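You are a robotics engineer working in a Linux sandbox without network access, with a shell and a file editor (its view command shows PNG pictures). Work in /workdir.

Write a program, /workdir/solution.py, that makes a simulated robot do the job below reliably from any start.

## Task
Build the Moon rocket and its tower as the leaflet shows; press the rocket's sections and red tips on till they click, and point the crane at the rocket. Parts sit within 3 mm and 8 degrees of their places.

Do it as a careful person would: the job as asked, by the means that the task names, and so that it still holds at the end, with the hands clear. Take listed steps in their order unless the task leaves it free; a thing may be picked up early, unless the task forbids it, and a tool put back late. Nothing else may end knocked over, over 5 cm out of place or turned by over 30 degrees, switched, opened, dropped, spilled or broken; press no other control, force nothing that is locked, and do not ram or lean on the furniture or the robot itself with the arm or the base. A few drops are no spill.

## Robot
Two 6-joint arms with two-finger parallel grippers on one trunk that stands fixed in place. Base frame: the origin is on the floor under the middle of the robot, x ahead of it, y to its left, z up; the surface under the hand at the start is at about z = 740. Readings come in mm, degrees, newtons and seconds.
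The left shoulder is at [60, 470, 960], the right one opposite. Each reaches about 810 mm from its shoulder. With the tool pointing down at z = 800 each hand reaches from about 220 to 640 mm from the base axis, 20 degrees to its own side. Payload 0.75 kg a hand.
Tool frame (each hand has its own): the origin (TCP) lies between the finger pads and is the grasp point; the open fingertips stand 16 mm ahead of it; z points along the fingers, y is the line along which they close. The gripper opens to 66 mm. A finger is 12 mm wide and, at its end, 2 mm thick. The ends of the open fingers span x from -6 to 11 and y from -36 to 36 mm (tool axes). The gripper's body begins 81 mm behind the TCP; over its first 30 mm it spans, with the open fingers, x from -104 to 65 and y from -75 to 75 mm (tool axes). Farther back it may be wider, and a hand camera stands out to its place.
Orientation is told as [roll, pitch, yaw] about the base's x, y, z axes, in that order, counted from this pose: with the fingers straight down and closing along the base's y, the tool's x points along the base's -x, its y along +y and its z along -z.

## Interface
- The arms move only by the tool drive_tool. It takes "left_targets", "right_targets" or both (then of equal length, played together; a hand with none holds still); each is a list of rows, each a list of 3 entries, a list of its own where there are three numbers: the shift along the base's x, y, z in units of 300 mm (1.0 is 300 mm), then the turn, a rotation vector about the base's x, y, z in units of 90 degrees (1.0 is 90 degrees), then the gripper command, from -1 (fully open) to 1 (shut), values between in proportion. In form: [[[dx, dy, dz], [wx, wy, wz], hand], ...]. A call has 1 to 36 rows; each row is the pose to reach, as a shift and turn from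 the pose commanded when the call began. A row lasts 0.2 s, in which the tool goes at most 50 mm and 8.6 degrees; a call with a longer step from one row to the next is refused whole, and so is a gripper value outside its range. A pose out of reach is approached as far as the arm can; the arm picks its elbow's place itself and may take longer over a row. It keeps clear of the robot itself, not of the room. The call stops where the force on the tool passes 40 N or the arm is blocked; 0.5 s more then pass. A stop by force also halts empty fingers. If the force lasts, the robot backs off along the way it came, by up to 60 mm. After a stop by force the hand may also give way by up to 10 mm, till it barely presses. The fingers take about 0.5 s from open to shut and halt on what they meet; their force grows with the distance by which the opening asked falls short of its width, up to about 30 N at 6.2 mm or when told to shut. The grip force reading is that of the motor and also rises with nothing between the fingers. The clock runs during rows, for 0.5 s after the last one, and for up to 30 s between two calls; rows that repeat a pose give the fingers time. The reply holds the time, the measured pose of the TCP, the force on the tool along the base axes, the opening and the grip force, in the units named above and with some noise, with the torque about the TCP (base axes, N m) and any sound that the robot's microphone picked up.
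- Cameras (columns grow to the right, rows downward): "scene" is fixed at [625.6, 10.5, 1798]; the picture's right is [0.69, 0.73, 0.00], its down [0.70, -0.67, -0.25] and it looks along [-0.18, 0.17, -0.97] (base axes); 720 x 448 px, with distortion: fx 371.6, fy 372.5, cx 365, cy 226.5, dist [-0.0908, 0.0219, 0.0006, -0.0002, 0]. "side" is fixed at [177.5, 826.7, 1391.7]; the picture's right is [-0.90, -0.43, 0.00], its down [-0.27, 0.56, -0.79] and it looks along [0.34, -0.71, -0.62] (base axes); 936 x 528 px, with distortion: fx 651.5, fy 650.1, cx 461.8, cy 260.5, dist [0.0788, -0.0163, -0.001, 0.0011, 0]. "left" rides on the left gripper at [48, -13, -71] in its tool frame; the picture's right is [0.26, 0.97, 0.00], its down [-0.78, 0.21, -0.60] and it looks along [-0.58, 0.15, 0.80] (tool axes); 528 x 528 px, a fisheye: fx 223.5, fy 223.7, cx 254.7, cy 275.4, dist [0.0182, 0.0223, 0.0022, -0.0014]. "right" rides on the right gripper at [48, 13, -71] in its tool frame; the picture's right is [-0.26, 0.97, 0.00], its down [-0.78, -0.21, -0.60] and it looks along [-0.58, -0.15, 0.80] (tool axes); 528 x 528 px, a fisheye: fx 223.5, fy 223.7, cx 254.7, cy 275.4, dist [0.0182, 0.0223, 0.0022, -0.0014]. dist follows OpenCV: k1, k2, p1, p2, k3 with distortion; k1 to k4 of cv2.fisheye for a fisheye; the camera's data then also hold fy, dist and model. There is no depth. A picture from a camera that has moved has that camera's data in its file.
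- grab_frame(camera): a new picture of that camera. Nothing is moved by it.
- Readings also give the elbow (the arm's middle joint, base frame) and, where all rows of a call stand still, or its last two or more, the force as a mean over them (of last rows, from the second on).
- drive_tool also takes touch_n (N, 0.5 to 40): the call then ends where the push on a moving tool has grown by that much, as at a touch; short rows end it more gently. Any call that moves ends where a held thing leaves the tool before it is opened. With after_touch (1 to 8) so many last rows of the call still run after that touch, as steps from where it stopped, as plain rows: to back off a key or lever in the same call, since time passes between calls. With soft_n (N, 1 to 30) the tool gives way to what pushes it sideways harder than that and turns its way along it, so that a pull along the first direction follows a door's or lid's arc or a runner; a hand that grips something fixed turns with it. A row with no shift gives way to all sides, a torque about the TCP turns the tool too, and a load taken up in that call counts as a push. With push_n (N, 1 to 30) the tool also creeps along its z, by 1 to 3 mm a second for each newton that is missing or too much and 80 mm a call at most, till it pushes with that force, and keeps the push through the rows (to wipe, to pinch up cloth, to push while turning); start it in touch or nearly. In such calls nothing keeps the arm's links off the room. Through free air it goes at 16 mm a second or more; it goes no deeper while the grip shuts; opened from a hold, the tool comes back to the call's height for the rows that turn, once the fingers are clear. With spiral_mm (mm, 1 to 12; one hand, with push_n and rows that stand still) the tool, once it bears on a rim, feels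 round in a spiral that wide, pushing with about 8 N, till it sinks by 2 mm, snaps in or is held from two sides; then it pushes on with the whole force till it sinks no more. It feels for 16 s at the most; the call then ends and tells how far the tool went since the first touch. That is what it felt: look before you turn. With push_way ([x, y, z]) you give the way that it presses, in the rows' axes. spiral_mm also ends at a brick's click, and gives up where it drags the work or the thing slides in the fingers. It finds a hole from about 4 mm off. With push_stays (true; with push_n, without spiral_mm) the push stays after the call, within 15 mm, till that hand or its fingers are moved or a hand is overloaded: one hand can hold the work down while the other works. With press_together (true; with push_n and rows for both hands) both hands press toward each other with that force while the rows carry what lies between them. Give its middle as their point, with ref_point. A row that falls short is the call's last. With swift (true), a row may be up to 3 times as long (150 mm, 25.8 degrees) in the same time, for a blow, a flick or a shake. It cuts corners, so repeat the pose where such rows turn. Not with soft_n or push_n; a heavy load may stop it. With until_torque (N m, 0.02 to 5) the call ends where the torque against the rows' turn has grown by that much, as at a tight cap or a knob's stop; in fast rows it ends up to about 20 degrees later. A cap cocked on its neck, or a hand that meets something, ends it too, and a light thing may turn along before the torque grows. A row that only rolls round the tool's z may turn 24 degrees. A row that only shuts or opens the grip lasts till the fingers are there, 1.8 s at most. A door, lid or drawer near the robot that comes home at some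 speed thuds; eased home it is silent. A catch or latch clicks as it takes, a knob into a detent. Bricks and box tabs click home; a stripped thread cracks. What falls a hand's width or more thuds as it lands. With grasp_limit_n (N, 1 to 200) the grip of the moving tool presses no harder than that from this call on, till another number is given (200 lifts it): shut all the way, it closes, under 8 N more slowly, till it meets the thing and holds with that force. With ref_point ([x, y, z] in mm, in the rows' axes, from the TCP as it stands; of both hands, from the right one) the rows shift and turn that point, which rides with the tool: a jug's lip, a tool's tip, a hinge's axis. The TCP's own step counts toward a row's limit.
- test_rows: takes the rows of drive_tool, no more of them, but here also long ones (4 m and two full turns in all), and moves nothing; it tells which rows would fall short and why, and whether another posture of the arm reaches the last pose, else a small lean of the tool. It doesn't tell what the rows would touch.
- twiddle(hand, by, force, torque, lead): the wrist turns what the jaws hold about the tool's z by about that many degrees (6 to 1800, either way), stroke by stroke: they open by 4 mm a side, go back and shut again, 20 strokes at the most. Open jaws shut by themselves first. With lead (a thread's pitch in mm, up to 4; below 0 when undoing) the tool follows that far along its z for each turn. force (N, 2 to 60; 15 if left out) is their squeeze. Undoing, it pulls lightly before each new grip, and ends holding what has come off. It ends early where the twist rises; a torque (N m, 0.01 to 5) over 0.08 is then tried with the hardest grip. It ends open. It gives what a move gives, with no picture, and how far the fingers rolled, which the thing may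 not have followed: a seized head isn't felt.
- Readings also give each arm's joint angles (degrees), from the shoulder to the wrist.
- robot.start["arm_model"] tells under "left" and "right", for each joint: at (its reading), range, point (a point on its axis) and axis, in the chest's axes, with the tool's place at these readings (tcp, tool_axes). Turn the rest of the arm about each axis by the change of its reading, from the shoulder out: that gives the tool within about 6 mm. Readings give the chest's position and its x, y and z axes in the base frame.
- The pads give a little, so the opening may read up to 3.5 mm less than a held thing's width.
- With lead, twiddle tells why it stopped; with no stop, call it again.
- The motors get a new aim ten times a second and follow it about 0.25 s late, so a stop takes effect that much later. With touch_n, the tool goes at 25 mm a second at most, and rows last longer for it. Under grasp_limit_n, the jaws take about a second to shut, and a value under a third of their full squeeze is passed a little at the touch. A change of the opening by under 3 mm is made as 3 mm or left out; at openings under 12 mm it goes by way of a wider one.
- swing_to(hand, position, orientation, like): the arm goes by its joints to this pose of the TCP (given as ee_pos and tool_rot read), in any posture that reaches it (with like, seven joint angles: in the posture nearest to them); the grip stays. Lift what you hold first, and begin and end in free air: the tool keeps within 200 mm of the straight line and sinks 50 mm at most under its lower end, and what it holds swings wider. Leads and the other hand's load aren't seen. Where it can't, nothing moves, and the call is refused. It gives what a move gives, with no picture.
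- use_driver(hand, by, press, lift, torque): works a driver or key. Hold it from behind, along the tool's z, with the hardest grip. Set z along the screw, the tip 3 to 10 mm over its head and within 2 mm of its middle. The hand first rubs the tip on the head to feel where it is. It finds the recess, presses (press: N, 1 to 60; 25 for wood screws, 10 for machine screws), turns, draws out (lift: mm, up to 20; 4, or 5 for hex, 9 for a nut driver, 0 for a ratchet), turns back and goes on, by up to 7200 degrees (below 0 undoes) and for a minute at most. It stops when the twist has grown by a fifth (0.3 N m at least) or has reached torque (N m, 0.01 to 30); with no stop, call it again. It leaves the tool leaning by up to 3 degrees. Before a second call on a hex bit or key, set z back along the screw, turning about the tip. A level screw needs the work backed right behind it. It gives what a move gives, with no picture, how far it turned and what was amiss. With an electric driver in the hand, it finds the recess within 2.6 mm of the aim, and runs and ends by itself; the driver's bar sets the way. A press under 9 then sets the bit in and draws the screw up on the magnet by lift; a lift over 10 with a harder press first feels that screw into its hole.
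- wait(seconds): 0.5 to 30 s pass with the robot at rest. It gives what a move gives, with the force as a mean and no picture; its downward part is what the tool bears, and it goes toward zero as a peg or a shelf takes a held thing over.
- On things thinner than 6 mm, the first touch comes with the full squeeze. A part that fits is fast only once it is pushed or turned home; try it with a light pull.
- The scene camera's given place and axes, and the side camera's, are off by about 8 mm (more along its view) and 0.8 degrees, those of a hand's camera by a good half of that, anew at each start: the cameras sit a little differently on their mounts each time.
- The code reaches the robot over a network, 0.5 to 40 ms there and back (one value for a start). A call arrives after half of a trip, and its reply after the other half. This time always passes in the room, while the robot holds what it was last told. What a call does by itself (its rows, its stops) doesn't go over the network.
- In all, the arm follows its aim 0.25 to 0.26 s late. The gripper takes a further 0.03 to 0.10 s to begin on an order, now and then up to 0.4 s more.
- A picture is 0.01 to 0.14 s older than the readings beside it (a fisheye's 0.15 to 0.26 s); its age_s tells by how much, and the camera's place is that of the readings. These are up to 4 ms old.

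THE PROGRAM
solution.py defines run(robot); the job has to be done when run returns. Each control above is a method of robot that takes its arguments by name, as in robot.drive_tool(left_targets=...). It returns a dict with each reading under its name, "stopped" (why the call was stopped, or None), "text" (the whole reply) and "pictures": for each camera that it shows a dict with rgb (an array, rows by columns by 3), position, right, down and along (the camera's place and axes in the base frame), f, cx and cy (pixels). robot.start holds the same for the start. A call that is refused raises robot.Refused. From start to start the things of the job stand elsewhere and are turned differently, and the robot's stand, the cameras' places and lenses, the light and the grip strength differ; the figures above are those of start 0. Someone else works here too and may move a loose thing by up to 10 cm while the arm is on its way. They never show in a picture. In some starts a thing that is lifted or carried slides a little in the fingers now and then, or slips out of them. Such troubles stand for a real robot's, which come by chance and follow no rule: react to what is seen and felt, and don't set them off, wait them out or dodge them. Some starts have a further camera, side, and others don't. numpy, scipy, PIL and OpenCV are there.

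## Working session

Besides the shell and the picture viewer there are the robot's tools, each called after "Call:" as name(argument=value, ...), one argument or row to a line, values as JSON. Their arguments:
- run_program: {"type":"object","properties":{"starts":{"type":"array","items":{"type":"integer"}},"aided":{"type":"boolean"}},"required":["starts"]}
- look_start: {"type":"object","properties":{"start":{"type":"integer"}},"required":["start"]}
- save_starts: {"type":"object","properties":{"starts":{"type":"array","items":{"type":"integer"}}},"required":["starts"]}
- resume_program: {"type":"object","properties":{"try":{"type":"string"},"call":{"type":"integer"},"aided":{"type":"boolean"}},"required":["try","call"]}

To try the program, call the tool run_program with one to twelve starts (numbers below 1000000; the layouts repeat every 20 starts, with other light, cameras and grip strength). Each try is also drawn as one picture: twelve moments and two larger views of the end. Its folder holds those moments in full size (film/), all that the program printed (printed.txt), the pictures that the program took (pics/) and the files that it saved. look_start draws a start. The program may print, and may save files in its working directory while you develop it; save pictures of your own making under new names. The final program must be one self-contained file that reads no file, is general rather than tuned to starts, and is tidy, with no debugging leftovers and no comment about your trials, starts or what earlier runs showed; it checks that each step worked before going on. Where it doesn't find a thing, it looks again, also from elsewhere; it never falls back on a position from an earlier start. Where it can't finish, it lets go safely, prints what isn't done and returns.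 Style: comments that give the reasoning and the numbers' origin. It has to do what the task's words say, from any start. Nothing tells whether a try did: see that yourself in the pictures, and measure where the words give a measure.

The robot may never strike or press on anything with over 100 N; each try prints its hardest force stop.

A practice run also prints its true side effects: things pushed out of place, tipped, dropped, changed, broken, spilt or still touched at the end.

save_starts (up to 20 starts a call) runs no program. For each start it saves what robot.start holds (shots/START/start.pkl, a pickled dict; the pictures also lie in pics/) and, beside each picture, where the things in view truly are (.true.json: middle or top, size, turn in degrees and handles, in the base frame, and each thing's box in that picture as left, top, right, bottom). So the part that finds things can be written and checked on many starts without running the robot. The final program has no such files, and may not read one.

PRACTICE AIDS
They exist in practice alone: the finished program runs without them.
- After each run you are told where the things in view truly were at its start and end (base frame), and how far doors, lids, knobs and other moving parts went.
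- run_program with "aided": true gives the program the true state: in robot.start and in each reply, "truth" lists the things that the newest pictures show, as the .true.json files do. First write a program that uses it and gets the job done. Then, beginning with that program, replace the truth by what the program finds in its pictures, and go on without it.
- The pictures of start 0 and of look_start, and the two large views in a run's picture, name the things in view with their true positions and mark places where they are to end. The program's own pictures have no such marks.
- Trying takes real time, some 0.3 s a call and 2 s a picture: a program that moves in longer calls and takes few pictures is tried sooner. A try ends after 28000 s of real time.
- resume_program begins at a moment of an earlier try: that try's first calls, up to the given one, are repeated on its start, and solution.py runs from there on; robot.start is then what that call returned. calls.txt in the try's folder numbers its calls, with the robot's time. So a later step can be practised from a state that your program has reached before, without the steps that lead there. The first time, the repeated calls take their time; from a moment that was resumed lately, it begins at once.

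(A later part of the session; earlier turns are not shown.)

```bash
cd /workdir; cat src/c_models.py src/d_vision.py
```

```text
# ------------------------------------------------------------------ the kit
# Dimensions are measured from pictures of the kit. A part's origin is the middle of its foot.

TABLE_Z, TRAY_FLOOR, PAD_TOP = 740.0, 4.0, 24.0
ROCKET_X, TOWER_X, BOOSTER_OFFSET = 40.0, -75.0, 44.5  # along the pad's length
FIN_RADIUS = 41.2  # from the rocket's axis to the middle of a fin whose rail is in its slot


def round_peg(z0, z1, radius, bevel=0.8):
    return lathe((z0, radius), (z1 - bevel, radius, "white"), (z1, radius - bevel, "white"))


def square_peg(z0, z1, half, paint, place=np.eye(4)):
    rings = (half, z0), (half, z1 - 1), (half - 1, z1)
    return Hull(apply(place, [(a * r, b * r, z) for a in (-1, 1) for b in (-1, 1) for r, z in rings]), paint)


def pad_shape():
    z = PAD_TOP
    solids = [box(-114, 114, -74.3, 74.3, 2, z, "slate", "grey"), Cone(z, z + 0.02, 36.7, 36.7, "slate", x=ROCKET_X),
              Hull(apply(upright(ROCKET_X, 0, z, 45), box(-9.1, 9.1, -9.1, 9.1, 0, 9.9, "white").corners), "white"),
              box(TOWER_X - 7, TOWER_X + 7, -7, 7, z, z + 11.9, "white")]
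    solids += [Cone(z, z + 11.9, 5.9, 5.9, "white", x=ROCKET_X + side * BOOSTER_OFFSET) for side in (-1, 1)]
    lines = [(*circle(ROCKET_X, 0, z, 65.8), YELLOW_LINE)]
    lines += [(*segment((k * 230 / 12, -71, z), (k * 230 / 12, 71, z), 4), DARK_LINE) for k in range(-5, 6)]
    lines += [(*segment((-111, k * 150 / 8, z), (111, k * 150 / 8, z), 4), DARK_LINE) for k in range(-3, 4)]
    return Shape(solids, lines)


def tray_shape(paint):
    solids = [box(-137, 137, -107, 107, 0.6, TRAY_FLOOR, paint)]
    for yaw, (out, along) in zip((0, 90, 180, 270), ((141, 111), (111, 141)) * 2):
        rim = (out - 2, 0.5), (out, 8.8), (out - 3.5, 8.8), (out - 5, 0.5)
        solids.append(Hull(apply(turn("z", yaw), [(x, side * (along - 11), z) for x, z in rim for side in (-1, 1)]), paint))
    return Shape(solids, rounded=True)


def tail_shape():
    """The four T-slots are drawn as dark inlays."""
    solids = lathe((0, 30.1), (32.2, 30.1, "mirror"), (34.2, 28.1, "mirror", "white")) + round_peg(34.2, 43.1, 12.1)
    neck = [(x, y, z) for y in (-2.33, 2.33) for x, z in ((18.4, 0), (30.12, 0), (30.12, 32.2), (28.1, 34.22), (18.4, 34.22))]
    for yaw in (0, 90, 180, 270):
        solids += [box(13.8, 18.4, -4.3, 4.3, 33, 34.22, "slot", yaw=yaw), Hull(apply(turn("z", yaw), neck), "slot")]
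    return Shape(solids)


def fin_shape():
    plate = [(x, y, z) for y in (-1.9, 1.9) for x, z in ((-23.1, 0), (27.1, 0), (27.1, 16.9), (5.2, 33.2), (-23.1, 33.2))]
    return Shape([Hull(plate, "red"), box(-27.1, -23.1, -3.9, 3.9, 0, 33.2, "red")])


def tower_shape():
    return Shape([box(-13.2, 13.2, -13.2, 13.2, z0, z1, paint)
                  for z0, z1, paint in ((0, 14, "red"), (14, 97.3, "lattice"), (97.3, 100.2, "red"))]
                 + [square_peg(100.2, 112, 6.9, "red")])


def crane_shape():
    return Shape([box(-13, 13, -13, 13, 0, 29.8, "yellow"), box(-29.9, -13, -8.8, 8.8, 14.4, 28.5, "grey"),
                  box(13, 79.3, -4.2, 4.2, 20.4, 29, "yellow")])


def finger_shapes(side):
    """The blade and the knuckle of a finger, from its inner face at the tip; side is the sign of its y."""
    def blade(z):
        back = 16 - z
        return [(x, side * y, z) for x in (7.4 + 0.198 * back, -2.4 - 0.354 * back)
                for y in (0.25 + 0.095 * back, 2.2 + 0.428 * back)]

    knuckle = [(x, side * y, z) for y in (5.5, 31)
               for x, z in ((19, -37), (29, -43), (31, -53), (26, -63), (22, -85), (-26, -85), (-30, -54), (10, -54))]
    return Shape([Hull(blade(16) + blade(-55), "hand")], rounded=True), Shape([Hull(knuckle, "hand")])


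SHAPES = {
    "tail": tail_shape(),
    "fin": fin_shape(),
    "first": Shape(lathe((0, 25.1), (75.7, 25.1, "white"), (80.4, 25.1, "mirror", "white")) + round_peg(80.4, 89.3, 11.9)),
    "booster": Shape(lathe((0, 13), (12.6, 13, "mirror"), (99.1, 13, "white")) + round_peg(99.1, 106.9, 7),
                     [(*circle(0, 0, z, 13), DARK_LINE) for z in (35.6, 59.7, 83.8)]),
    "tip": Shape(lathe((0, 13), *((z, r, "red") for z, r in ((7, 13), (13, 12.5), (19, 11.1), (24.5, 9.1), (28.5, 6.7),
                                                              (32, 4), (34.5, 1)))), rounded=True),
    "ring": Shape(lathe((0, 25.1), (16.2, 25.1, "black", "slate")) + round_peg(16.2, 25.2, 12.1)),
    "second": Shape(lathe((0, 25.1), (8.6, 25.1, "white"), (13.2, 25.1, "orange"), (44.4, 25.1, "white"), (56.6, 17.6, "white"))
                    + round_peg(56.6, 65.4, 9)),
    "third": Shape(lathe((0, 17.5), (7, 17.5, "black"), (28.1, 17.5, "white"), (39.6, 12.6, "white")) + round_peg(39.6, 47.4, 7),
                   [(*circle(0, 0, 25.9, 17.5), DARK_LINE)]),
    "capsule": Shape(lathe((0, 12.5), (17.6, 12.5, "mirror"), (27.3, 7.4, "mirror", "steel")) + round_peg(27.3, 33.9, 3.7, 0.5)),
    "escape": Shape(lathe((0, 7.4), (11.2, 7.4, "orange")) + lathe((11.2, 5.8), (23.9, 5.8, "white"), (32.5, 1.2, "orange"))),
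    "tower": tower_shape(),
    "crane": crane_shape(),
}
# ------------------------------------------------------------------ pictures

class Picture(Frame):
    """A picture with its lens. T is the camera's pose (right, down, along), as read at first."""

    def __init__(self, data):
        self.data = data
        self.rgb = np.asarray(data["rgb"], np.float32)
        u, _, v = np.linalg.svd(np.c_[data["right"], data["down"], data["along"]])
        self.read = pose(data["position"], u @ v)
        super().__init__(self.read)
        self.focal = float(data["f"])
        self.fisheye = data.get("model") == "fisheye"

    def project(self, points, T=None):
        T = self.T if T is None else T
        x, y, z = np.moveaxis((points - T[:3, 3]) @ T[:3, :3], -1, 0)
        k = self.data.get("dist", np.zeros(5))
        if self.fisheye:
            r = np.hypot(x, y) + 1e-9
            angle = np.minimum(np.arctan2(r, z), 1.5)
            a2 = angle * angle
            scale = angle * (1 + a2 * (k[0] + a2 * (k[1] + a2 * (k[2] + a2 * k[3])))) / r
            x, y = x * scale, y * scale
        else:
            x, y = x / np.maximum(z, 1), y / np.maximum(z, 1)
            r2 = np.minimum(x * x + y * y, 2)
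            scale = 1 + r2 * (k[0] + r2 * (k[1] + r2 * k[4]))
            x, y = (x * scale + 2 * k[2] * x * y + k[3] * (r2 + 2 * x * x),
                    y * scale + 2 * k[3] * x * y + k[2] * (r2 + 2 * y * y))
        return np.stack([self.focal * x + self.data["cx"], self.data.get("fy", self.focal) * y + self.data["cy"]], -1)

    def shows(self, pixels, margin=6):
        rows, columns = self.rgb.shape[:2]
        inside = np.all((pixels > margin) & (pixels < (columns - margin, rows - margin)), axis=-1)
        if self.fisheye:  # the lens's image circle is as wide as the picture
            inside &= norm(pixels - (self.data["cx"], self.data["cy"])) < columns / 2 - margin
        return inside

    def sample(self, pixels, image=None):
        """Colours at pixels given as an array of rows x columns x 2."""
        image = self.rgb if image is None else image
        return cv2.remap(image, pixels.astype(np.float32), None, cv2.INTER_LINEAR, borderMode=cv2.BORDER_REPLICATE)


class Edges:
    """The edges of some bodies that a picture should show, one sample every few pixels."""

    FIELDS = "owner group kind local tangent contrast slack weight".split()

    def __init__(self, picture, bodies, wanted, spacing=3.0):
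        self.picture, self.bodies = picture, bodies
        eye = picture.T[:3, 3]
        runs = []
        for body in wanted:
            local_eye = apply(inverse(body.T), eye)
            lines = [(*edge, STEP) for solid in body.shape.solids for edge in solid.edges(local_eye)]
            runs += [(bodies.index(body), *line) for line in lines + body.shape.lines]
        sizes = [len(run[1]) for run in runs]
        self.owner, self.kind = (np.repeat([run[k] for run in runs], sizes) for k in (0, 3))
        self.local, self.tangent = (np.vstack([run[k] for run in runs]) for k in (1, 2))
        self.group = np.repeat(np.arange(len(runs)), sizes)
        self.contrast, self.slack, self.weight = np.zeros((sum(sizes), 3)), np.ones(sum(sizes)), np.ones(sum(sizes))
        self.place()
        strides = np.r_[0, np.minimum(norm(np.diff(self.pixels, axis=0)), spacing)]
        self.keep(picture.shows(self.pixels) & (np.diff(np.cumsum(strides) // spacing, prepend=-1) > 0))
        self.judge()

    def keep(self, mask):
        for field in self.FIELDS:
            setattr(self, field, getattr(self, field)[mask])
        self.place()

    def place(self):
        """Projects the samples. 'across' is how far (px) an edge moves for each mm that it is shifted."""
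        poses = np.array([body.T for body in self.bodies])[self.owner]
        self.points = np.einsum("nij,nj->ni", poses[:, :3, :3], self.local) + poses[:, :3, 3]
        tangent = np.einsum("nij,nj->ni", poses[:, :3, :3], self.tangent)
        self.sight = self.points - self.picture.T[:3, 3]
        self.side = unit(np.cross(self.sight, tangent))
        self.pixels, ahead, beside = self.picture.project(self.points + 0.1 * np.stack([0 * tangent, tangent, self.side]))
        self.along = unit(ahead - self.pixels)
        self.normal = self.along[:, ::-1] * (-1, 1)
        rate = 10 * ((beside - self.pixels) * self.normal).sum(1)
        self.normal *= np.sign(rate)[:, None]
        self.across = self.side * abs(rate)[:, None]

    def judge(self):
        """Casts rays 0.3 and 2.2 px to both sides: drops hidden samples, and distrusts crowded ones."""
        offsets = np.array([-2.2, -0.3, 0.3, 2.2])[:, None, None] / self.picture.focal
        rays = unit(unit(self.sight) + offsets * self.side).reshape(-1, 3)
        found = cast(self.bodies, self.picture.T[:3, 3], rays)
        far_a, a, b, far_b = zip(*(np.split(field, 4) for field in found))
        distance = norm(self.sight)
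        own = [(hit[1] == self.owner) & (abs(hit[0] - distance) < 2 + 0.03 * distance) for hit in (a, b)]
        free = np.minimum(a[0], b[0]) > 0.97 * distance - 2
        # Light comes from above, so tops are brighter than walls.
        shade = [PAINT_LOG[hit[3]] + np.log(0.65 + 0.35 * np.maximum(hit[2][:, 2:], 0)) for hit in (a, b)]
        self.contrast = shade[1] - shade[0]
        self.slack = np.maximum(PAINT_SLACK[a[3]], PAINT_SLACK[b[3]])
        rounded = np.array([body.shape.rounded for body in self.bodies] + [False])

        def alike(p, q):
            smooth = ((p[2] * q[2]).sum(1) > 0.85) & (abs(p[0] - q[0]) < 0.08 * p[0])
            return (p[1] == q[1]) & (p[3] == q[3]) & (smooth | rounded[p[1]])

        self.weight = np.where(alike(a, far_a) & alike(b, far_b), 1.0, 0.15)
        self.keep((own[0] | own[1]) & free & (alike(a, b) == (self.kind != STEP)))

    def search(self, reach):
        """Finds what could be each edge within reach (px): offsets and likelihoods, samples x candidates."""
        offsets = np.arange(-2 * int(reach) - 10, 2 * int(reach) + 11) / 2
        line = self.pixels[:, None] + offsets[:, None] * self.normal[:, None]
        colour = np.mean([self.picture.sample(line + k * self.along[:, None]) for k in (-1, 0, 1)], axis=0)
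        level = gaussian_filter1d(colour.mean(2), 4, axis=1) + 25
        response = norm(gaussian_filter1d(colour, 1.4, axis=1, order=1)) / level / 0.035
        for kind, channel, width, faint in ((DARK_LINE, (0.33, 0.33, 0.33), 2.2, 0.0012),
                                            (YELLOW_LINE, (-0.5, -0.5, 1), 3.6, 0.0015)):
            rows = self.kind == kind
            ridge = gaussian_filter1d(colour[rows] @ channel, width, axis=1, order=2, truncate=6)
            response[rows] = np.maximum(ridge, 0) / level[rows] / faint
        before, here, after = response[:, 7:-9], response[:, 8:-8], response[:, 9:-7]
        peak = (here > before) & (here >= after)
        likely = np.where(peak, here ** 2 / (here ** 2 + 1), 0)
        # The change of colour across a true edge is about what the two paints give.
        logs = np.log(colour + 6)
        miss = logs[:, 12:-4] - logs[:, 4:-12] - self.contrast[:, None]
        bright, expected = miss.mean(2), self.contrast.mean(1)
        hue = norm(self.contrast - expected[:, None])
        cost = (bright / (0.3 * self.slack + 0.45 * abs(expected))[:, None]) ** 2 \
            + (norm(miss - bright[..., None]) / (0.12 * self.slack + 0.45 * hue)[:, None]) ** 2
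        likely *= np.where(self.kind[:, None] == STEP, 0.08 + 0.92 * np.exp(-cost / 2), 1)
        where = offsets[8:-8] + 0.25 * (after - before) / np.maximum(2 * here - before - after, 1e-9) * peak
        best = np.argsort(-likely, axis=1)[:, :2 + int(reach) // 3]
        return np.take_along_axis(where, best, 1), np.take_along_axis(likely, best, 1)


def agreement(found, moved, blur):
    """Shares of the candidates, and each sample's support, once the model's edges have moved so far (px)."""
    where, likely = found
    share = likely * np.exp(-0.5 * ((where - moved[..., None]) / blur) ** 2)
    return share, share.sum(-1)


def settle(found, rates, weight, prior, start, blurs):
    """Least squares with soft matches, from coarse to fine. Returns the steps, their information, a score."""
    x = start
    for blur in blurs:
        share, support = agreement(found, rates @ x, blur)
        aim = (share * found[0]).sum(1) / (support + 1e-9)
        w = weight * support / (support + 0.15) * min(1, 1.2 / blur)
        information = rates.T @ (rates * w[:, None]) + np.eye(len(x))
        x = np.linalg.solve(information, rates.T @ (w * aim) - prior)
    support = agreement(found, rates @ x, blurs[-1])[1]
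    return x, information, (weight * np.log1p(support / 0.15)).sum() * 0.5 - 0.5 * ((x + prior) ** 2).sum()


class Fit:
    """Moves things until the edges of the wanted bodies lie on the picture's.

    free maps each thing that may move (a body, a hand, the camera) to the spread of its pose;
    what rides on it moves along. The spreads in linked share their columns, which come first."""

    def __init__(self, picture, bodies, wanted, free, linked=None, reach=(6, 3), guesses=0):
        self.picture = picture
        linked = linked or {}
        ends = np.cumsum([max([0] + [sigma.shape[1] for sigma in linked.values()])]
                         + [sigma.shape[1] for sigma in free.values()])
        self.free = {thing: np.zeros((6, ends[-1])) for thing in [*linked, *free]}
        for thing, sigma in linked.items():
            self.free[thing][:, :ends[0]] = sigma
        for (thing, sigma), first, last in zip(free.items(), ends, ends[1:]):
            self.free[thing][:, first:last] = sigma
        self.before = {thing: thing.local for thing in self.free}
        self.x, self.information, self.score = np.zeros(ends[-1]), np.eye(ends[-1]), 0.0
        for number, pixels in enumerate(reach):
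            self.edges = edges = Edges(picture, bodies, wanted, spacing=3.0 if pixels < 8 else 5.0)
            self.support = np.zeros(len(edges.owner))
            if len(edges.owner) == 0:
                break
            found, rates = edges.search(pixels), self.rates()
            # Each sample scatters by 0.3 px; all along one edge may share a bias of 0.15 px.
            weight = edges.weight / (0.3 ** 2 + 0.15 ** 2 * np.bincount(edges.group, edges.weight)[edges.group])
            starts, widest = [0 * self.x], pixels / 2
            if guesses and number == 0:
                widest = max(1.5, pixels / 6)
                trials = np.random.default_rng(0).normal(size=(guesses, len(self.x)))
                trials *= np.linspace(0, 1.3, guesses)[:, None]
                some = slice(None, None, 1 + len(weight) // 250)
                support = agreement((found[0][some], found[1][some]), trials @ rates[some].T, widest)[1]
                starts += list(trials[np.argsort(-np.log1p(support / 0.15) @ weight[some])[:6]])
            blurs = np.r_[np.geomspace(widest, 0.7, 6 + int(pixels) // 2), 0.7, 0.7]
            step, self.information, self.score = max(
                (settle(found, rates, weight, self.x, start, blurs) for start in starts), key=lambda result: result[2])
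            self.support = agreement(found, rates @ step, 0.7)[1]
            self.x = self.x + step
            for thing, sigma in self.free.items():
                thing.T = nudge(thing.T, sigma @ step)

    def rates(self):
        """How far (px) each sample moves for a unit step of each column."""
        edges = self.edges
        rates = np.zeros((len(edges.owner), len(self.x)))
        for thing, sigma in self.free.items():
            sign = np.array([body.rides(thing) - self.picture.rides(thing) for body in edges.bodies])[edges.owner]
            rates += np.c_[edges.across, np.cross(edges.points - thing.T[:3, 3], edges.across)] @ sigma * sign[:, None]
        return rates

    def undo(self):
        for thing, local in self.before.items():
            thing.local = local

    def covariance(self, thing):
        return self.free[thing] @ np.linalg.solve(self.information, self.free[thing].T)

    def seen(self, *bodies):
        """The share of these bodies' expected edges that the picture bears out, and their number."""
        own = np.array([body in bodies for body in self.edges.bodies])[self.edges.owner]
        count = self.edges.weight[own].sum()
        return (self.edges.weight[own] @ (self.support[own] > 0.15) / count if count else 0.0), count
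```

```bash
cd /workdir; cat src/e_arm.py src/f_rig.py
```

```text
# ------------------------------------------------------------------ the arm's chain

OPEN = 66.0
TOOL_DOWN = pose(axes=np.diag([-1.0, 1.0, -1.0]))


def tool_pose(place, angles):
    """A pose from the position and the roll, pitch and yaw of the readings."""
    return pose(place, Rotation.from_euler("xyz", angles, degrees=True).as_matrix()) @ TOOL_DOWN


class Chain:
    """One arm's kinematics, with its lengths and ranges from robot.start["arm_model"].

    The six angles (radians) are the heading of the arm, the pitch of the upper arm from upright,
    the elbow, the forearm's roll, the wrist's pitch and the tool's roll, the same way round for both arms."""

    def __init__(self, model, chest):
        joints = [0, 1, 3, 4, 5, 6]  # the third entry of the model is a joint that these arms lack
        points, at = np.array(model["point"]) + chest, np.radians(model["at"])
        self.shoulder = points[1]
        self.upper, self.fore = norm(points[3] - points[1]), norm(points[5] - points[3])
        self.hand = norm(np.array(model["tcp"]) + chest - points[5])
        # The upper arm is cranked: shoulder and elbow aren't in line with its joint's zero.
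        self.crank = np.arccos((points[3, 2] - points[1, 2]) / self.upper)
        heading = at[0] * model["axis"][0][2]
        self.crank *= np.sign((points[3] - points[1])[:2] @ (np.cos(heading), np.sin(heading)))
        self.crank -= at[1]
        self.limits = np.radians(model["range"])[joints]

    def frames(self, q):
        """Each joint's point and axis, and the tool's pose."""
        def about(axis, angle):
            return rotation(np.eye(3)[axis] * angle)

        waist = about(2, q[0])
        elbow = self.shoulder + waist @ about(1, q[1] + self.crank) @ (0, 0, self.upper)
        fore = waist @ about(1, q[1] + q[2] - np.pi / 2)
        wrist = elbow + fore[:, 0] * self.fore
        rolled = fore @ about(0, q[3])
        hand = rolled @ about(1, q[4]) @ about(0, q[5])
        tool = pose(wrist + hand[:, 0] * self.hand, np.c_[-hand[:, 2], hand[:, 1], hand[:, 0]])
        points = np.array([self.shoulder, self.shoulder, elbow, wrist, wrist, wrist])
        axes = np.array([(0, 0, 1), waist[:, 1], waist[:, 1], fore[:, 0], rolled[:, 1], hand[:, 0]])
        return points, axes, tool

    def jacobian(self, q):
        points, axes, tool = self.frames(q)
        return np.c_[np.cross(axes, tool[:3, 3] - points), axes].T

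    def stretch(self, T):
        """The wrist's distance from the shoulder, as a share of the longest."""
        return norm(T[:3, 3] - self.hand * T[:3, 2] - self.shoulder) / (self.upper + self.fore)

    def angles(self, T, roll=0.0):
        """The angles for a tool pose, elbow up; too far a wrist gives a straight arm.

        Of the two postures of the wrist, it gives the one whose forearm roll is nearer to roll."""
        wrist = T[:3, 3] - self.hand * T[:3, 2] - self.shoulder
        far = min(norm(wrist), self.upper + self.fore - 0.01)
        rise = np.arctan2(wrist[2], norm(wrist[:2]))
        upper = rise + np.arccos(np.clip((self.upper ** 2 + far ** 2 - self.fore ** 2) / (2 * self.upper * far), -1, 1))
        fore = rise - np.arccos(np.clip((self.fore ** 2 + far ** 2 - self.upper ** 2) / (2 * self.fore * far), -1, 1))
        heading, lift = np.arctan2(wrist[1], wrist[0]), np.pi / 2 - upper - self.crank
        hand = (rotation((0, 0, heading)) @ rotation((0, -fore, 0))).T @ np.c_[T[:3, 2], T[:3, 1], -T[:3, 0]]
        q = np.array([heading, lift, np.pi / 2 - fore - lift, np.arctan2(hand[1, 0], -hand[2, 0]),
                      np.arccos(np.clip(hand[0, 0], -1, 1)), np.arctan2(hand[0, 1], hand[0, 2])])
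        if np.cos(q[3] - roll) < 0:
            q[3:] = wrap(q[3] + np.pi, 2 * np.pi), -q[4], wrap(q[5] + np.pi, 2 * np.pi)
        return q


class Arm(Frame):
    """An arm with its hand. T is the tool's true pose, as far as the pictures have told it."""

    # What makes the readings wrong: offsets of the six joints, of the shoulder's place and of the
    # tool, and a small remainder that changes with the posture.
    DOUBT = np.r_[np.radians([1.2, 1, 1, 2.5, 2.5, 3.5]), 4, 4, 4, 0.7, 0.7, 0.7, np.radians([0.2, 0.2, 0.2]),
                  0.7, 0.7, 0.7, np.radians([0.15, 0.15, 0.15])]
    REMAINDER = slice(15, 21)
    # Friction lets a joint trail its command by PLAY, whichever way it last went, and it hangs by SAG.
    PLAY = np.radians([0.28, 0.6, 0.3, 0.08, 0.12, 0.2])
    SAG = np.radians([0, 0.7, 0.5, 0, 0.45, 0])

    def __init__(self, hand, start):
        self.hand, self.side = hand, 1 if hand == "left" else -1
        model, chest = start["arm_model"][hand], np.array(start["chest position"])
        self.chain = Chain(model, chest)
        self.error = np.zeros(len(self.DOUBT))
        super().__init__(np.eye(4))
        tool = pose(np.array(model["tcp"]) + chest, Rotation.from_matrix(np.array(model["tool_axes"]).T).as_matrix())
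        self.given_mount = inverse(tool) @ Picture(start["pictures"][hand]).read
        self.mount = self.given_mount
        self.fingers = [Body("finger", shape, np.eye(4), self) for pair in zip(finger_shapes(-1), finger_shapes(1))
                        for shape in pair]
        self.held, self.opening = None, OPEN
        self.read(start)
        self.slack, self.lead = np.zeros(6), -self.SAG
        self.command = self.chain.frames(self.q + self.lead)[2]

    def read(self, reply):
        self.roll = -self.side * np.radians(reply[self.hand + "_joint angles"][4])
        self.width, self.force = reply[self.hand + "_gripper_width"], np.array(reply[self.hand + "_wrist_force"])
        for finger, side in zip(self.fingers, (-1, 1, -1, 1)):
            finger.local = shift(0, side * self.width / 2, 0)
        self.locate(tool_pose(reply[self.hand + "_ee_pos"], reply[self.hand + "_tool_rot"]))

    def locate(self, reading=None):
        if reading is not None:
            self.q = self.chain.angles(reading, self.roll)
        self.T = self.tool_at(self.q)

    def tool_at(self, q):
        """The tool's true pose where the joints read q."""
        joints, place, tool, remainder = np.split(self.error, (6, 9, 15))
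        return nudge(self.chain.frames(q + joints)[2] @ nudge(np.eye(4), tool), remainder + np.r_[place, 0, 0, 0])

    def angles(self, T, roll=None):
        """What the joints must read for the tool to be truly at T."""
        joints, place, tool, remainder = np.split(self.error, (6, 9, 15))
        T = nudge(T, -remainder - np.r_[place, 0, 0, 0]) @ inverse(nudge(np.eye(4), tool))
        return self.chain.angles(T, self.roll if roll is None else roll) - joints

    def sensitivity(self):
        """The step of the tool's pose for a unit of each error."""
        return np.c_[self.chain.jacobian(self.q + self.error[:6]), np.eye(6, 3), np.kron(np.eye(2), self.T[:3, :3]),
                     np.eye(6)]

    def line(self, goal, stride):
        """Joint angles along a straight way to a pose, in steps of at most stride (mm, or sixths of a degree)."""
        step, path = gap(self.T, goal), [self.q]
        count = int(max(norm(step[:3]), 6 * np.degrees(norm(step[3:]))) / stride) + 1
        for k in range(1, count + 1):
            path.append(self.angles(nudge(self.T, step * k / count), path[-1][3]))
        return path[1:]

    def commands(self, path):
        """The poses to command so that the joints read these angles in spite of their friction."""
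        poses, before = [], self.q
        for q in path:
            # A joint that is to go a tenth of a degree or more first gets all of its play taken up.
            self.slack = np.clip(self.slack + (q - before) * self.PLAY / np.radians(0.05), -self.PLAY, self.PLAY)
            poses.append(self.chain.frames(q + self.lead + self.slack)[2])
            before = q
        return poses

    def row(self, T):
        step = gap(self.command, T)
        return [list(step[:3] / 300), list(np.degrees(step[3:]) / 90), float(1 - 2 * self.opening / OPEN)]
# ------------------------------------------------------------------ the robot and what it knows

class Rig:
    """Both arms and the things on the table, kept in step with the pictures.

    One covariance covers the errors of both arms and the places of the landmarks (pad and trays),
    so that every picture of a landmark also calibrates the arm that took it."""

    def __init__(self, robot):
        self.robot, self.reply = robot, robot.start
        self.arms = [Arm(hand, robot.start) for hand in ("left", "right")]
        self.things, self.landmarks = [], []
        self.covariance = np.diag(np.tile(Arm.DOUBT, 2) ** 2)
        size = len(Arm.DOUBT)
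        self.states = {arm: np.arange(size) + k * size for k, arm in enumerate(self.arms)}

    def add_landmark(self, body, doubt):
        self.states[body] = len(self.covariance) + np.arange(3)
        self.covariance = np.pad(self.covariance, (0, 3))
        self.landmarks.append(body)
        self.things.append(body)
        self.loosen(body, doubt)

    def loosen(self, landmark, doubt):
        """Allows for a landmark having shifted by doubt (mm), and turned by as much at 150 mm from its middle."""
        self.covariance[self.states[landmark], self.states[landmark]] += np.square([doubt, doubt, doubt / 150])

    def forget(self, arm, way):
        """The remainder of an arm's error is another one after a way (mm) of 100 or so."""
        states, kept = self.states[arm][Arm.REMAINDER], np.exp(-(way + 2) / 100)
        arm.error[Arm.REMAINDER] *= kept
        self.covariance[states] *= kept
        self.covariance[:, states] *= kept
        self.covariance[states, states] += (1 - kept ** 2) * Arm.DOUBT[Arm.REMAINDER] ** 2

    def bodies(self):
        return self.things + [finger for arm in self.arms for finger in arm.fingers]

    def shoot(self, arm):
        picture = Picture(self.robot.grab_frame(camera=arm.hand)["pictures"][arm.hand])
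        arm.locate(picture.read @ inverse(arm.given_mount))
        picture.parent, picture.local = arm, arm.mount
        return picture

    def fit(self, picture, wanted, free=None, reach=(6, 3), guesses=0):
        """Fits the arms, the landmarks and the free things to a picture; accept() or undo() must follow."""
        root = np.linalg.cholesky(self.covariance)
        linked = {arm: arm.sensitivity() @ root[self.states[arm]] for arm in self.arms}
        linked.update({body: np.eye(6)[:, [0, 1, 5]] @ root[self.states[body]] for body in self.landmarks})
        return Fit(picture, self.bodies(), wanted, free or {}, linked, reach, guesses)

    def accept(self, fit):
        root, size = np.linalg.cholesky(self.covariance), len(self.covariance)
        self.covariance = root @ np.linalg.inv(fit.information)[:size, :size] @ root.T
        for arm in self.arms:
            arm.error += root[self.states[arm]] @ fit.x[:size]
            arm.locate()

    def drive(self, arm, poses, rest=0, **options):
        """Commands poses, in as many calls as it takes; a stop ends them."""
        poses, start = poses + poses[-1:] * rest, arm.T
        for first in range(0, len(poses), 36):
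            batch = poses[first:first + 36]
            self.reply = self.robot.drive_tool(**{arm.hand + "_targets": [arm.row(T) for T in batch]}, **options)
            arm.command = batch[-1]
            if self.reply["stopped"]:
                break
        arm.read(self.reply)
        step = gap(start, arm.T)
        self.forget(arm, norm(step[:3]) + 200 * norm(step[3:]))
        for each in self.arms:
            each.read(self.reply)

    def follow(self, arm, path, rest=1, **options):
        self.drive(arm, arm.commands(path), rest, **options)
        arm.lead = arm.chain.angles(arm.command, arm.roll) - arm.q - arm.slack

    def move(self, arm, goal, stride=30, **options):
        self.follow(arm, arm.line(goal, stride), **options)

    def grip(self, arm, opening, **options):
        arm.opening = opening
        self.drive(arm, [arm.command], 2, **options)
```

```bash
cd /workdir; cat ex/common.py ex/ins.py; cat lib.py off.py truth.py build.py
```

```text
import pickle
LOG=[]
np.set_printoptions(precision=2,suppress=True,linewidth=200)
SH=SHAPES
KEY={'tail section':'tail','red tail fin':'fin','first stage':'first','strap-on booster':'booster','black interstage ring':'ring','second stage':'second','third stage':'third','silver capsule':'capsule','tower section':'tower','yellow crane':'crane'}
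def setup(robot):
    rig=Rig(robot); TT=robot.start['truth']; g=lambda n:[t for t in TT if n in t['name']]
    tr=g('pad')[0]; rig.pad=Body('pad',pad_shape(),upright(*tr['centre'][:2],740,tr['yaw'])); rig.add_landmark(rig.pad,.5)
    a=g('first')[0]; b=g('second')[0]
    rig.trays=[Body('green',tray_shape('green'),upright(*a['centre'][:2],740,a['yaw']+90)@shift(-92,-62)),Body('blue',tray_shape('blue'),upright(*b['centre'][:2],740,b['yaw']+90)@shift(-92,-62))]
    for t in rig.trays: rig.add_landmark(t,4)
    rig.parts={}
    for t in TT:
        if t['name'] in KEY:
            k=KEY[t['name']]; b=Body(k,SH[k],upright(*t['centre'][:2],744,t['yaw'])); rig.parts.setdefault(k,[]).append(b); rig.things.append(b)
    for arm in rig.arms:
        p=Picture(robot.start['pictures'][arm.hand]); p.parent,p.local=arm,arm.mount
        f=Fit(p,arm.fingers,arm.fingers[:2],{p:spread(4,4,4,.35,.35,.35)},None,(30,10,4),3000)
        arm.mount=p.local; print(arm.hand,'mount',gap(arm.given_mount,arm.mount),f.seen(*arm.fingers[:2]))
    return rig
def snap(rig,p,tag,f=None):
    LOG.append(dict(tag=tag,pic=p.data,T=p.T,hand=p.parent.hand,mount=p.local,reply={k:v for k,v in rig.reply.items() if k!='pictures'},tools={a.hand:a.T for a in rig.arms},q={a.hand:a.q for a in rig.arms},bodies=[(b.name,b.T,getattr(b.parent,'hand',None)) for b in rig.things]))
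def look(rig,arm,tag='',free={},wide=False,say=True):
    p=rig.shoot(arm); T0=arm.T
    f=rig.fit(p,rig.landmarks+list(free),free,(36,12,4) if wide else (10,4),2000 if wide else 300)
    s=f.seen(*rig.landmarks)
    if s[0]>.4: rig.accept(f)
    else: f.undo()
    d=gap(T0,arm.T)
    if say: print('look',arm.hand,tag,'seen %.2f %d'%s,d[:3],np.degrees(d[3:]),[(b.name,'%.2f %d'%f.seen(b)) for b in free])
    snap(rig,p,tag); return f
def toolpose(p,heading,tilt=0,roll=0): return shift(*p)@turn('z',heading)@turn('y',-tilt)@TOOL_DOWN@turn('z',roll)
def radial(arm,p): return bearing(np.array(p)-arm.chain.shoulder)
def err(arm,T): d=gap(T,arm.T); return np.r_[d[:3],np.degrees(d[3:])]
def save(): pickle.dump(LOG,open('log.pkl','wb'))
def calibrate(rig):
    L,R=rig.arms
    rig.move(R,toolpose((300,-400,1000),0))
    for arm,tray in zip(rig.arms,rig.trays):
        for k,(tgt,dz,dy,tilt) in enumerate(((rig.pad,230,0,10),(rig.pad,200,35,25),(tray,220,0,0),(tray,200,-40,10))):
            c=tgt.T[:3,3]; h=radial(arm,c); d=np.array([np.cos(np.radians(h)),np.sin(np.radians(h)),0])
            r=min(norm((c-arm.chain.shoulder)[:2])-80,520)
            p=arm.chain.shoulder*(1,1,0)+d*r+(0,0,740+dz)
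            rig.move(arm,toolpose(p,h+dy,tilt),rest=2); look(rig,arm,'cal',wide=True)
        rig.move(arm,toolpose((300,arm.side*400,1000),0))
def camera_pose(eye,target,down=(0,0,1)):
    z=unit(np.array(target,float)-eye); x=unit(np.cross(down,z)); return pose(eye,np.c_[x,np.cross(z,x),z])
def swing(rig,arm,T,rest=1,roll=0):
    q1=arm.angles(T,roll); q0=arm.q; n=int(np.degrees(abs(q1-q0)).max()/3)+1
    while True:
        path=[q0+(q1-q0)*k/n for k in range(n+1)]; F=[arm.chain.frames(q)[2] for q in path]
        G=np.array([gap(a,b) for a,b in zip(F,F[1:])])
        if norm(G[:,:3]).max()<32 and np.degrees(norm(G[:,3:])).max()<6: break
        n+=1
    rig.follow(arm,path[1:],rest)
def settle_at(rig,arm,T,tol=1.,n=3):
    for i in range(n):
        if norm(err(arm,T)[:3])<tol: break
        rig.move(arm,T)
def park(rig,arm): swing(rig,arm,toolpose((330,arm.side*400,1020),0))
def pick(rig,arm,b,z,w,heading,tilt=0,off=0,sig=None,up=110):
    G=lambda: toolpose(apply(b.T,(off,0,z)),heading(b) if callable(heading) else heading,tilt)
    swing(rig,arm,shift(0,0,up+20)@G()); rig.grip(arm,66)
    rig.move(arm,shift(0,0,60)@G(),rest=2); look(rig,arm,'pre_'+b.name,{b:spread(2,2,0,0,0,1.) if sig is None else sig},wide=True)
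    rig.move(arm,shift(0,0,28)@G(),rest=2); settle_at(rig,arm,shift(0,0,28)@G()); look(rig,arm,'pre2_'+b.name,{b:spread(1,1,0,0,0,.5)})
    rig.grip(arm,min(66,w+20))
    rig.move(arm,G(),stride=6); settle_at(rig,arm,G(),1.5,2); print('at grasp',b.name,err(arm,G()))
    look(rig,arm,'at_'+b.name)
    rig.grip(arm,0); print('grip',arm.width,rig.reply[arm.hand+'_grasp_force'],err(arm,G()),arm.force)
    b.home=b.T; b.attach(arm); arm.held=b
    rig.move(arm,shift(0,0,20)@arm.T,stride=5,rest=2); look(rig,arm,'held_'+b.name,{b:spread(1,1,1,1,1,0)}); print('lifted',arm.width,rig.reply['stopped'],[l for l in rig.reply['text'].split('\n') if not l.startswith(('left_','right_','time','chest'))])
    rig.move(arm,shift(0,0,up)@G())
def put(rig,arm,b,T,up=110,w=66):
    G=T@inverse(b.local)
    swing(rig,arm,shift(0,0,up)@G); rig.move(arm,shift(0,0,12)@G); settle_at(rig,arm,shift(0,0,12)@G); rig.move(arm,shift(0,0,-1)@G,stride=3)
    rig.grip(arm,w); b.attach(None); b.T=T; arm.held=None
    rig.move(arm,shift(0,0,30)@arm.T,stride=8); rig.move(arm,shift(0,0,up)@G)

def extra(rig): return [l for l in rig.reply['text'].split('\n') if l and not l.startswith(('left_','right_','time','chest','left joints allow','right joints allow'))]
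def perr(b,goal): d=gap(goal,b.T); R=goal[:3,:3].T; return np.r_[R@d[:3],np.degrees(R@d[3:])]
def resync(arm):
    arm.lead=-arm.SAG; arm.command=arm.chain.frames(arm.q+arm.lead+arm.slack)[2]
def lookheld(rig,arm,b,tag,sig=None,say=True):
    p=rig.shoot(arm); T0=arm.T; B0=b.local
    f=rig.fit(p,rig.landmarks+[x for x in rig.things if x.rides(rig.pad) and x is not rig.pad]+[b],{b:spread(.4,.4,.4,.7,.7,.7) if sig is None else sig},(8,3),300); rig.accept(f)
    d=gap(T0,arm.T); e=gap(B0,b.local)
    if say: print('  look',tag,'pad %.2f %d'%f.seen(rig.pad),'part %.2f %d'%f.seen(b),'arm',d[:3],np.degrees(d[3:]),'inhand',e[:3],np.degrees(e[3:]))
    snap(rig,p,tag); return f
def insert(rig,arm,b,goal_local,entry,w,depth=0,force=15,up=130):
    goal=lambda h=0: shift(0,0,h)@rig.pad.T@goal_local
    tool=lambda h: goal(h)@inverse(b.local)
    st=lambda s: print(' ',s,b.name,perr(b,goal()),'F',arm.force,'w',arm.width,rig.reply['stopped'],extra(rig))
    swing(rig,arm,tool(up)); rig.move(arm,tool(entry+30),rest=2); lookheld(rig,arm,b,'hover_'+b.name,spread(1,1,1,1.5,1.5,1.5))
    rig.move(arm,tool(entry+4),stride=6,rest=2); lookheld(rig,arm,b,'near_'+b.name); st('near')
    for i in range(4):
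        e=perr(b,goal(entry+3))
        if norm(e[:2])<.6 and abs(e[2])<2.5: break
        rig.move(arm,tool(entry+3),rest=2); st('fix')
    lookheld(rig,arm,b,'near2_'+b.name); st('near2')
    lead=arm.lead
    rig.move(arm,tool(entry-6),stride=1.5,rest=2); st('down'); lookheld(rig,arm,b,'down_'+b.name); st('down')
    for k in range(2):
        if k==0 and b.name=='fin' and perr(b,goal())[2]<entry-2.5:
            arm.lead=lead; rig.move(arm,tool(depth),stride=2,rest=2); st('slide'); break
        kw=dict(spiral_mm=4) if perr(b,goal())[2]>entry-2.5 else {}
        t=rig.reply['time']
        rig.drive(arm,[arm.command],8,push_n=force,push_way=[0,0,-1],**kw); st('push %s %.1fs'%(kw,rig.reply['time']-t)); lookheld(rig,arm,b,'push_'+b.name,spread(1,1,1,2,2,2)); st('push')
        if perr(b,goal())[2]<depth+1: break
    rig.grip(arm,min(66,w+12)); st('open')
    b.attach(rig.pad); b.local=goal_local; arm.held=None
    T=arm.T; rig.drive(arm,[shift(0,0,z)@arm.command for z in(4,8,14,20,30,40)],1); print('  rise',gap(T,arm.T)[:3],'lead',np.degrees(arm.chain.angles(arm.command)-arm.q)); resync(arm)
    rig.move(arm,shift(0,0,15)@arm.T,rest=2); lookheld(rig,arm,b,'after_'+b.name,spread(1,1,4,1,1,1)); print('  RESULT',b.name,perr(b,goal())); b.local=goal_local
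    rig.move(arm,shift(0,0,up-40)@arm.T)
def run(robot):
    rig=setup(robot); calibrate(rig); L,R=rig.arms; P=rig.parts; pad=rig.pad
    for k,src,d in(('tip',min(P['booster'],key=lambda b:b.T[1,3]),(0,-92)),('escape',P['capsule'][0],(65,0))):
        b=Body(k,SH[k],src.T@shift(*d)); P[k]=[b]; rig.things.append(b)
    def best(b,arm,x,z,period,yaw0,y=0):
        base=upright(x,y,z,yaw0); h=radial(arm,apply(pad.T,(x,y,0)))
        opts=[base@turn('z',a) for a in np.arange(0,360,period)]
        return min(opts,key=lambda g:abs(wrap(yaw_of(pad.T@g@inverse(b.local))+180-h)))
    try:
        b=P['tail'][0]; pick(rig,L,b,30,60,lambda b:wrap(yaw_of(b.T)+45,90)); insert(rig,L,b,best(b,L,40,24,90,45),10,60)
        for k,b in enumerate(sorted(P['fin'],key=lambda b:-b.T[0,3])):
            g=upright(40,0,24,45+90*k)@shift(FIN_RADIUS); h=radial(L,apply(pad.T,g[:3,3])); flip=abs(wrap(yaw_of(pad.T@g)-h))>90
            pick(rig,L,b,31,4,lambda b:yaw_of(b.T)+180*flip,off=2+2.5*(-1 if flip else 1)*0); insert(rig,L,b,g,34.2,4,force=8)
        b=P['first'][0]; pick(rig,L,b,72,50,0); insert(rig,L,b,best(b,L,40,58.2,5,0),9,50,force=25)
        for k,b in enumerate(P['booster']):
            pick(rig,L,b,95,26,0); g=upright(40+(44.5,-44.5)[k],0,24)
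            g=min([g@turn('z',a) for a in range(0,360,1)],key=lambda g:abs(wrap(yaw_of(g@inverse(b.local)),180))+.1*abs(wrap(yaw_of(pad.T@g@inverse(b.local))+180-radial(L,pad.T[:3,3]))))
            insert(rig,L,b,g,12,26,force=15,up=160)
    finally: save()
import glob,pickle,sys,time
for _f in sorted(glob.glob('/workdir/src/*.py')): exec(compile(open(_f).read(),_f,'exec'))
np.set_printoptions(precision=2,suppress=True,linewidth=200)
from mont import mont,zoom
def overlay(pic,edges,support=None,s=2,box=None,gamma=.8):
    x0,y0,x1,y1=box or (0,0,pic.rgb.shape[1],pic.rgb.shape[0])
    x0,y0=max(0,int(x0)),max(0,int(y0)); x1,y1=int(x1),int(y1)
    im=zoom(pic.rgb[...,::-1].astype(np.uint8),(x0,y0,x1,y1),s,gamma,0)
    edges.place()
    for i,(u,v) in enumerate(edges.pixels):
        col=(255,255,0) if support is None else ((0,255,0) if support[i]>.15 else (255,0,255))
        if edges.weight[i]<1: col=tuple(c*.6 for c in col)
        cv2.circle(im,(int((u-x0+.5)*s*16-8),int((v-y0+.5)*s*16-8)),int(14 if s<3 else 18),col,-1,cv2.LINE_AA,4)
    return im
from lib import *
def loadlog(run): return pickle.load(open(f'/workdir/runs/{run}/log.pkl','rb'))
def pic(l): p=Picture(l['pic']); p.T=l['T']; return p
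def rect(p,T,x0,x1,z0,z1,s=5,face=True,gamma=.7,grid=10,y=0,plan=False):
    """picture on the plane through T's z axis that faces the camera (or its xz plane)"""
    if face: e=apply(inverse(T),p.T[:3,3]); T=T@turn('z',bearing(e)+90)
    X,Z=np.meshgrid(np.arange(x0,x1,1/s),np.arange(z1,z0,-1/s))
    uv=p.project(apply(T,np.stack([X,Z,X*0+y] if plan else [X,X*0+y,Z],-1))).astype(np.float32)
    im=cv2.remap(p.rgb[...,::-1],uv[...,0],uv[...,1],cv2.INTER_CUBIC); im=(255*np.clip(im/255,0,1)**gamma).astype(np.uint8)
    for x in range(-(-x0//grid)*grid,x1,grid):
        u=int((x-x0)*s); cv2.putText(im,str(x),(u-8,10),0,.35,(0,255,255))
        for z in range(-(-z0//grid)*grid,z1,grid): cv2.drawMarker(im,(u,int((z1-z)*s)),(255,255,0),0,4)
    for z in range(-(-z0//grid)*grid,z1,grid): cv2.putText(im,str(z),(0,int((z1-z)*s)+3),0,.35,(0,255,255))
    return im
import json,glob
def things(i):
    T={}
    for f in glob.glob(f'/workdir/shots/{i}/pics/*.true.json'):
        for t in json.load(open(f))['things']:
            T[(t['name'],tuple(t['centre']))]=t
    return [T[k] for k in sorted(T)]
"""build.py [extra.py ...] : concatenates src/*.py (+ extras) into solution.py"""
import sys,glob
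files=sorted(glob.glob('/workdir/src/*.py'))+sys.argv[1:]
open('/workdir/solution.py','w').write('\n\n\n'.join(open(f).read().strip('\n') for f in files)+'\n')
```

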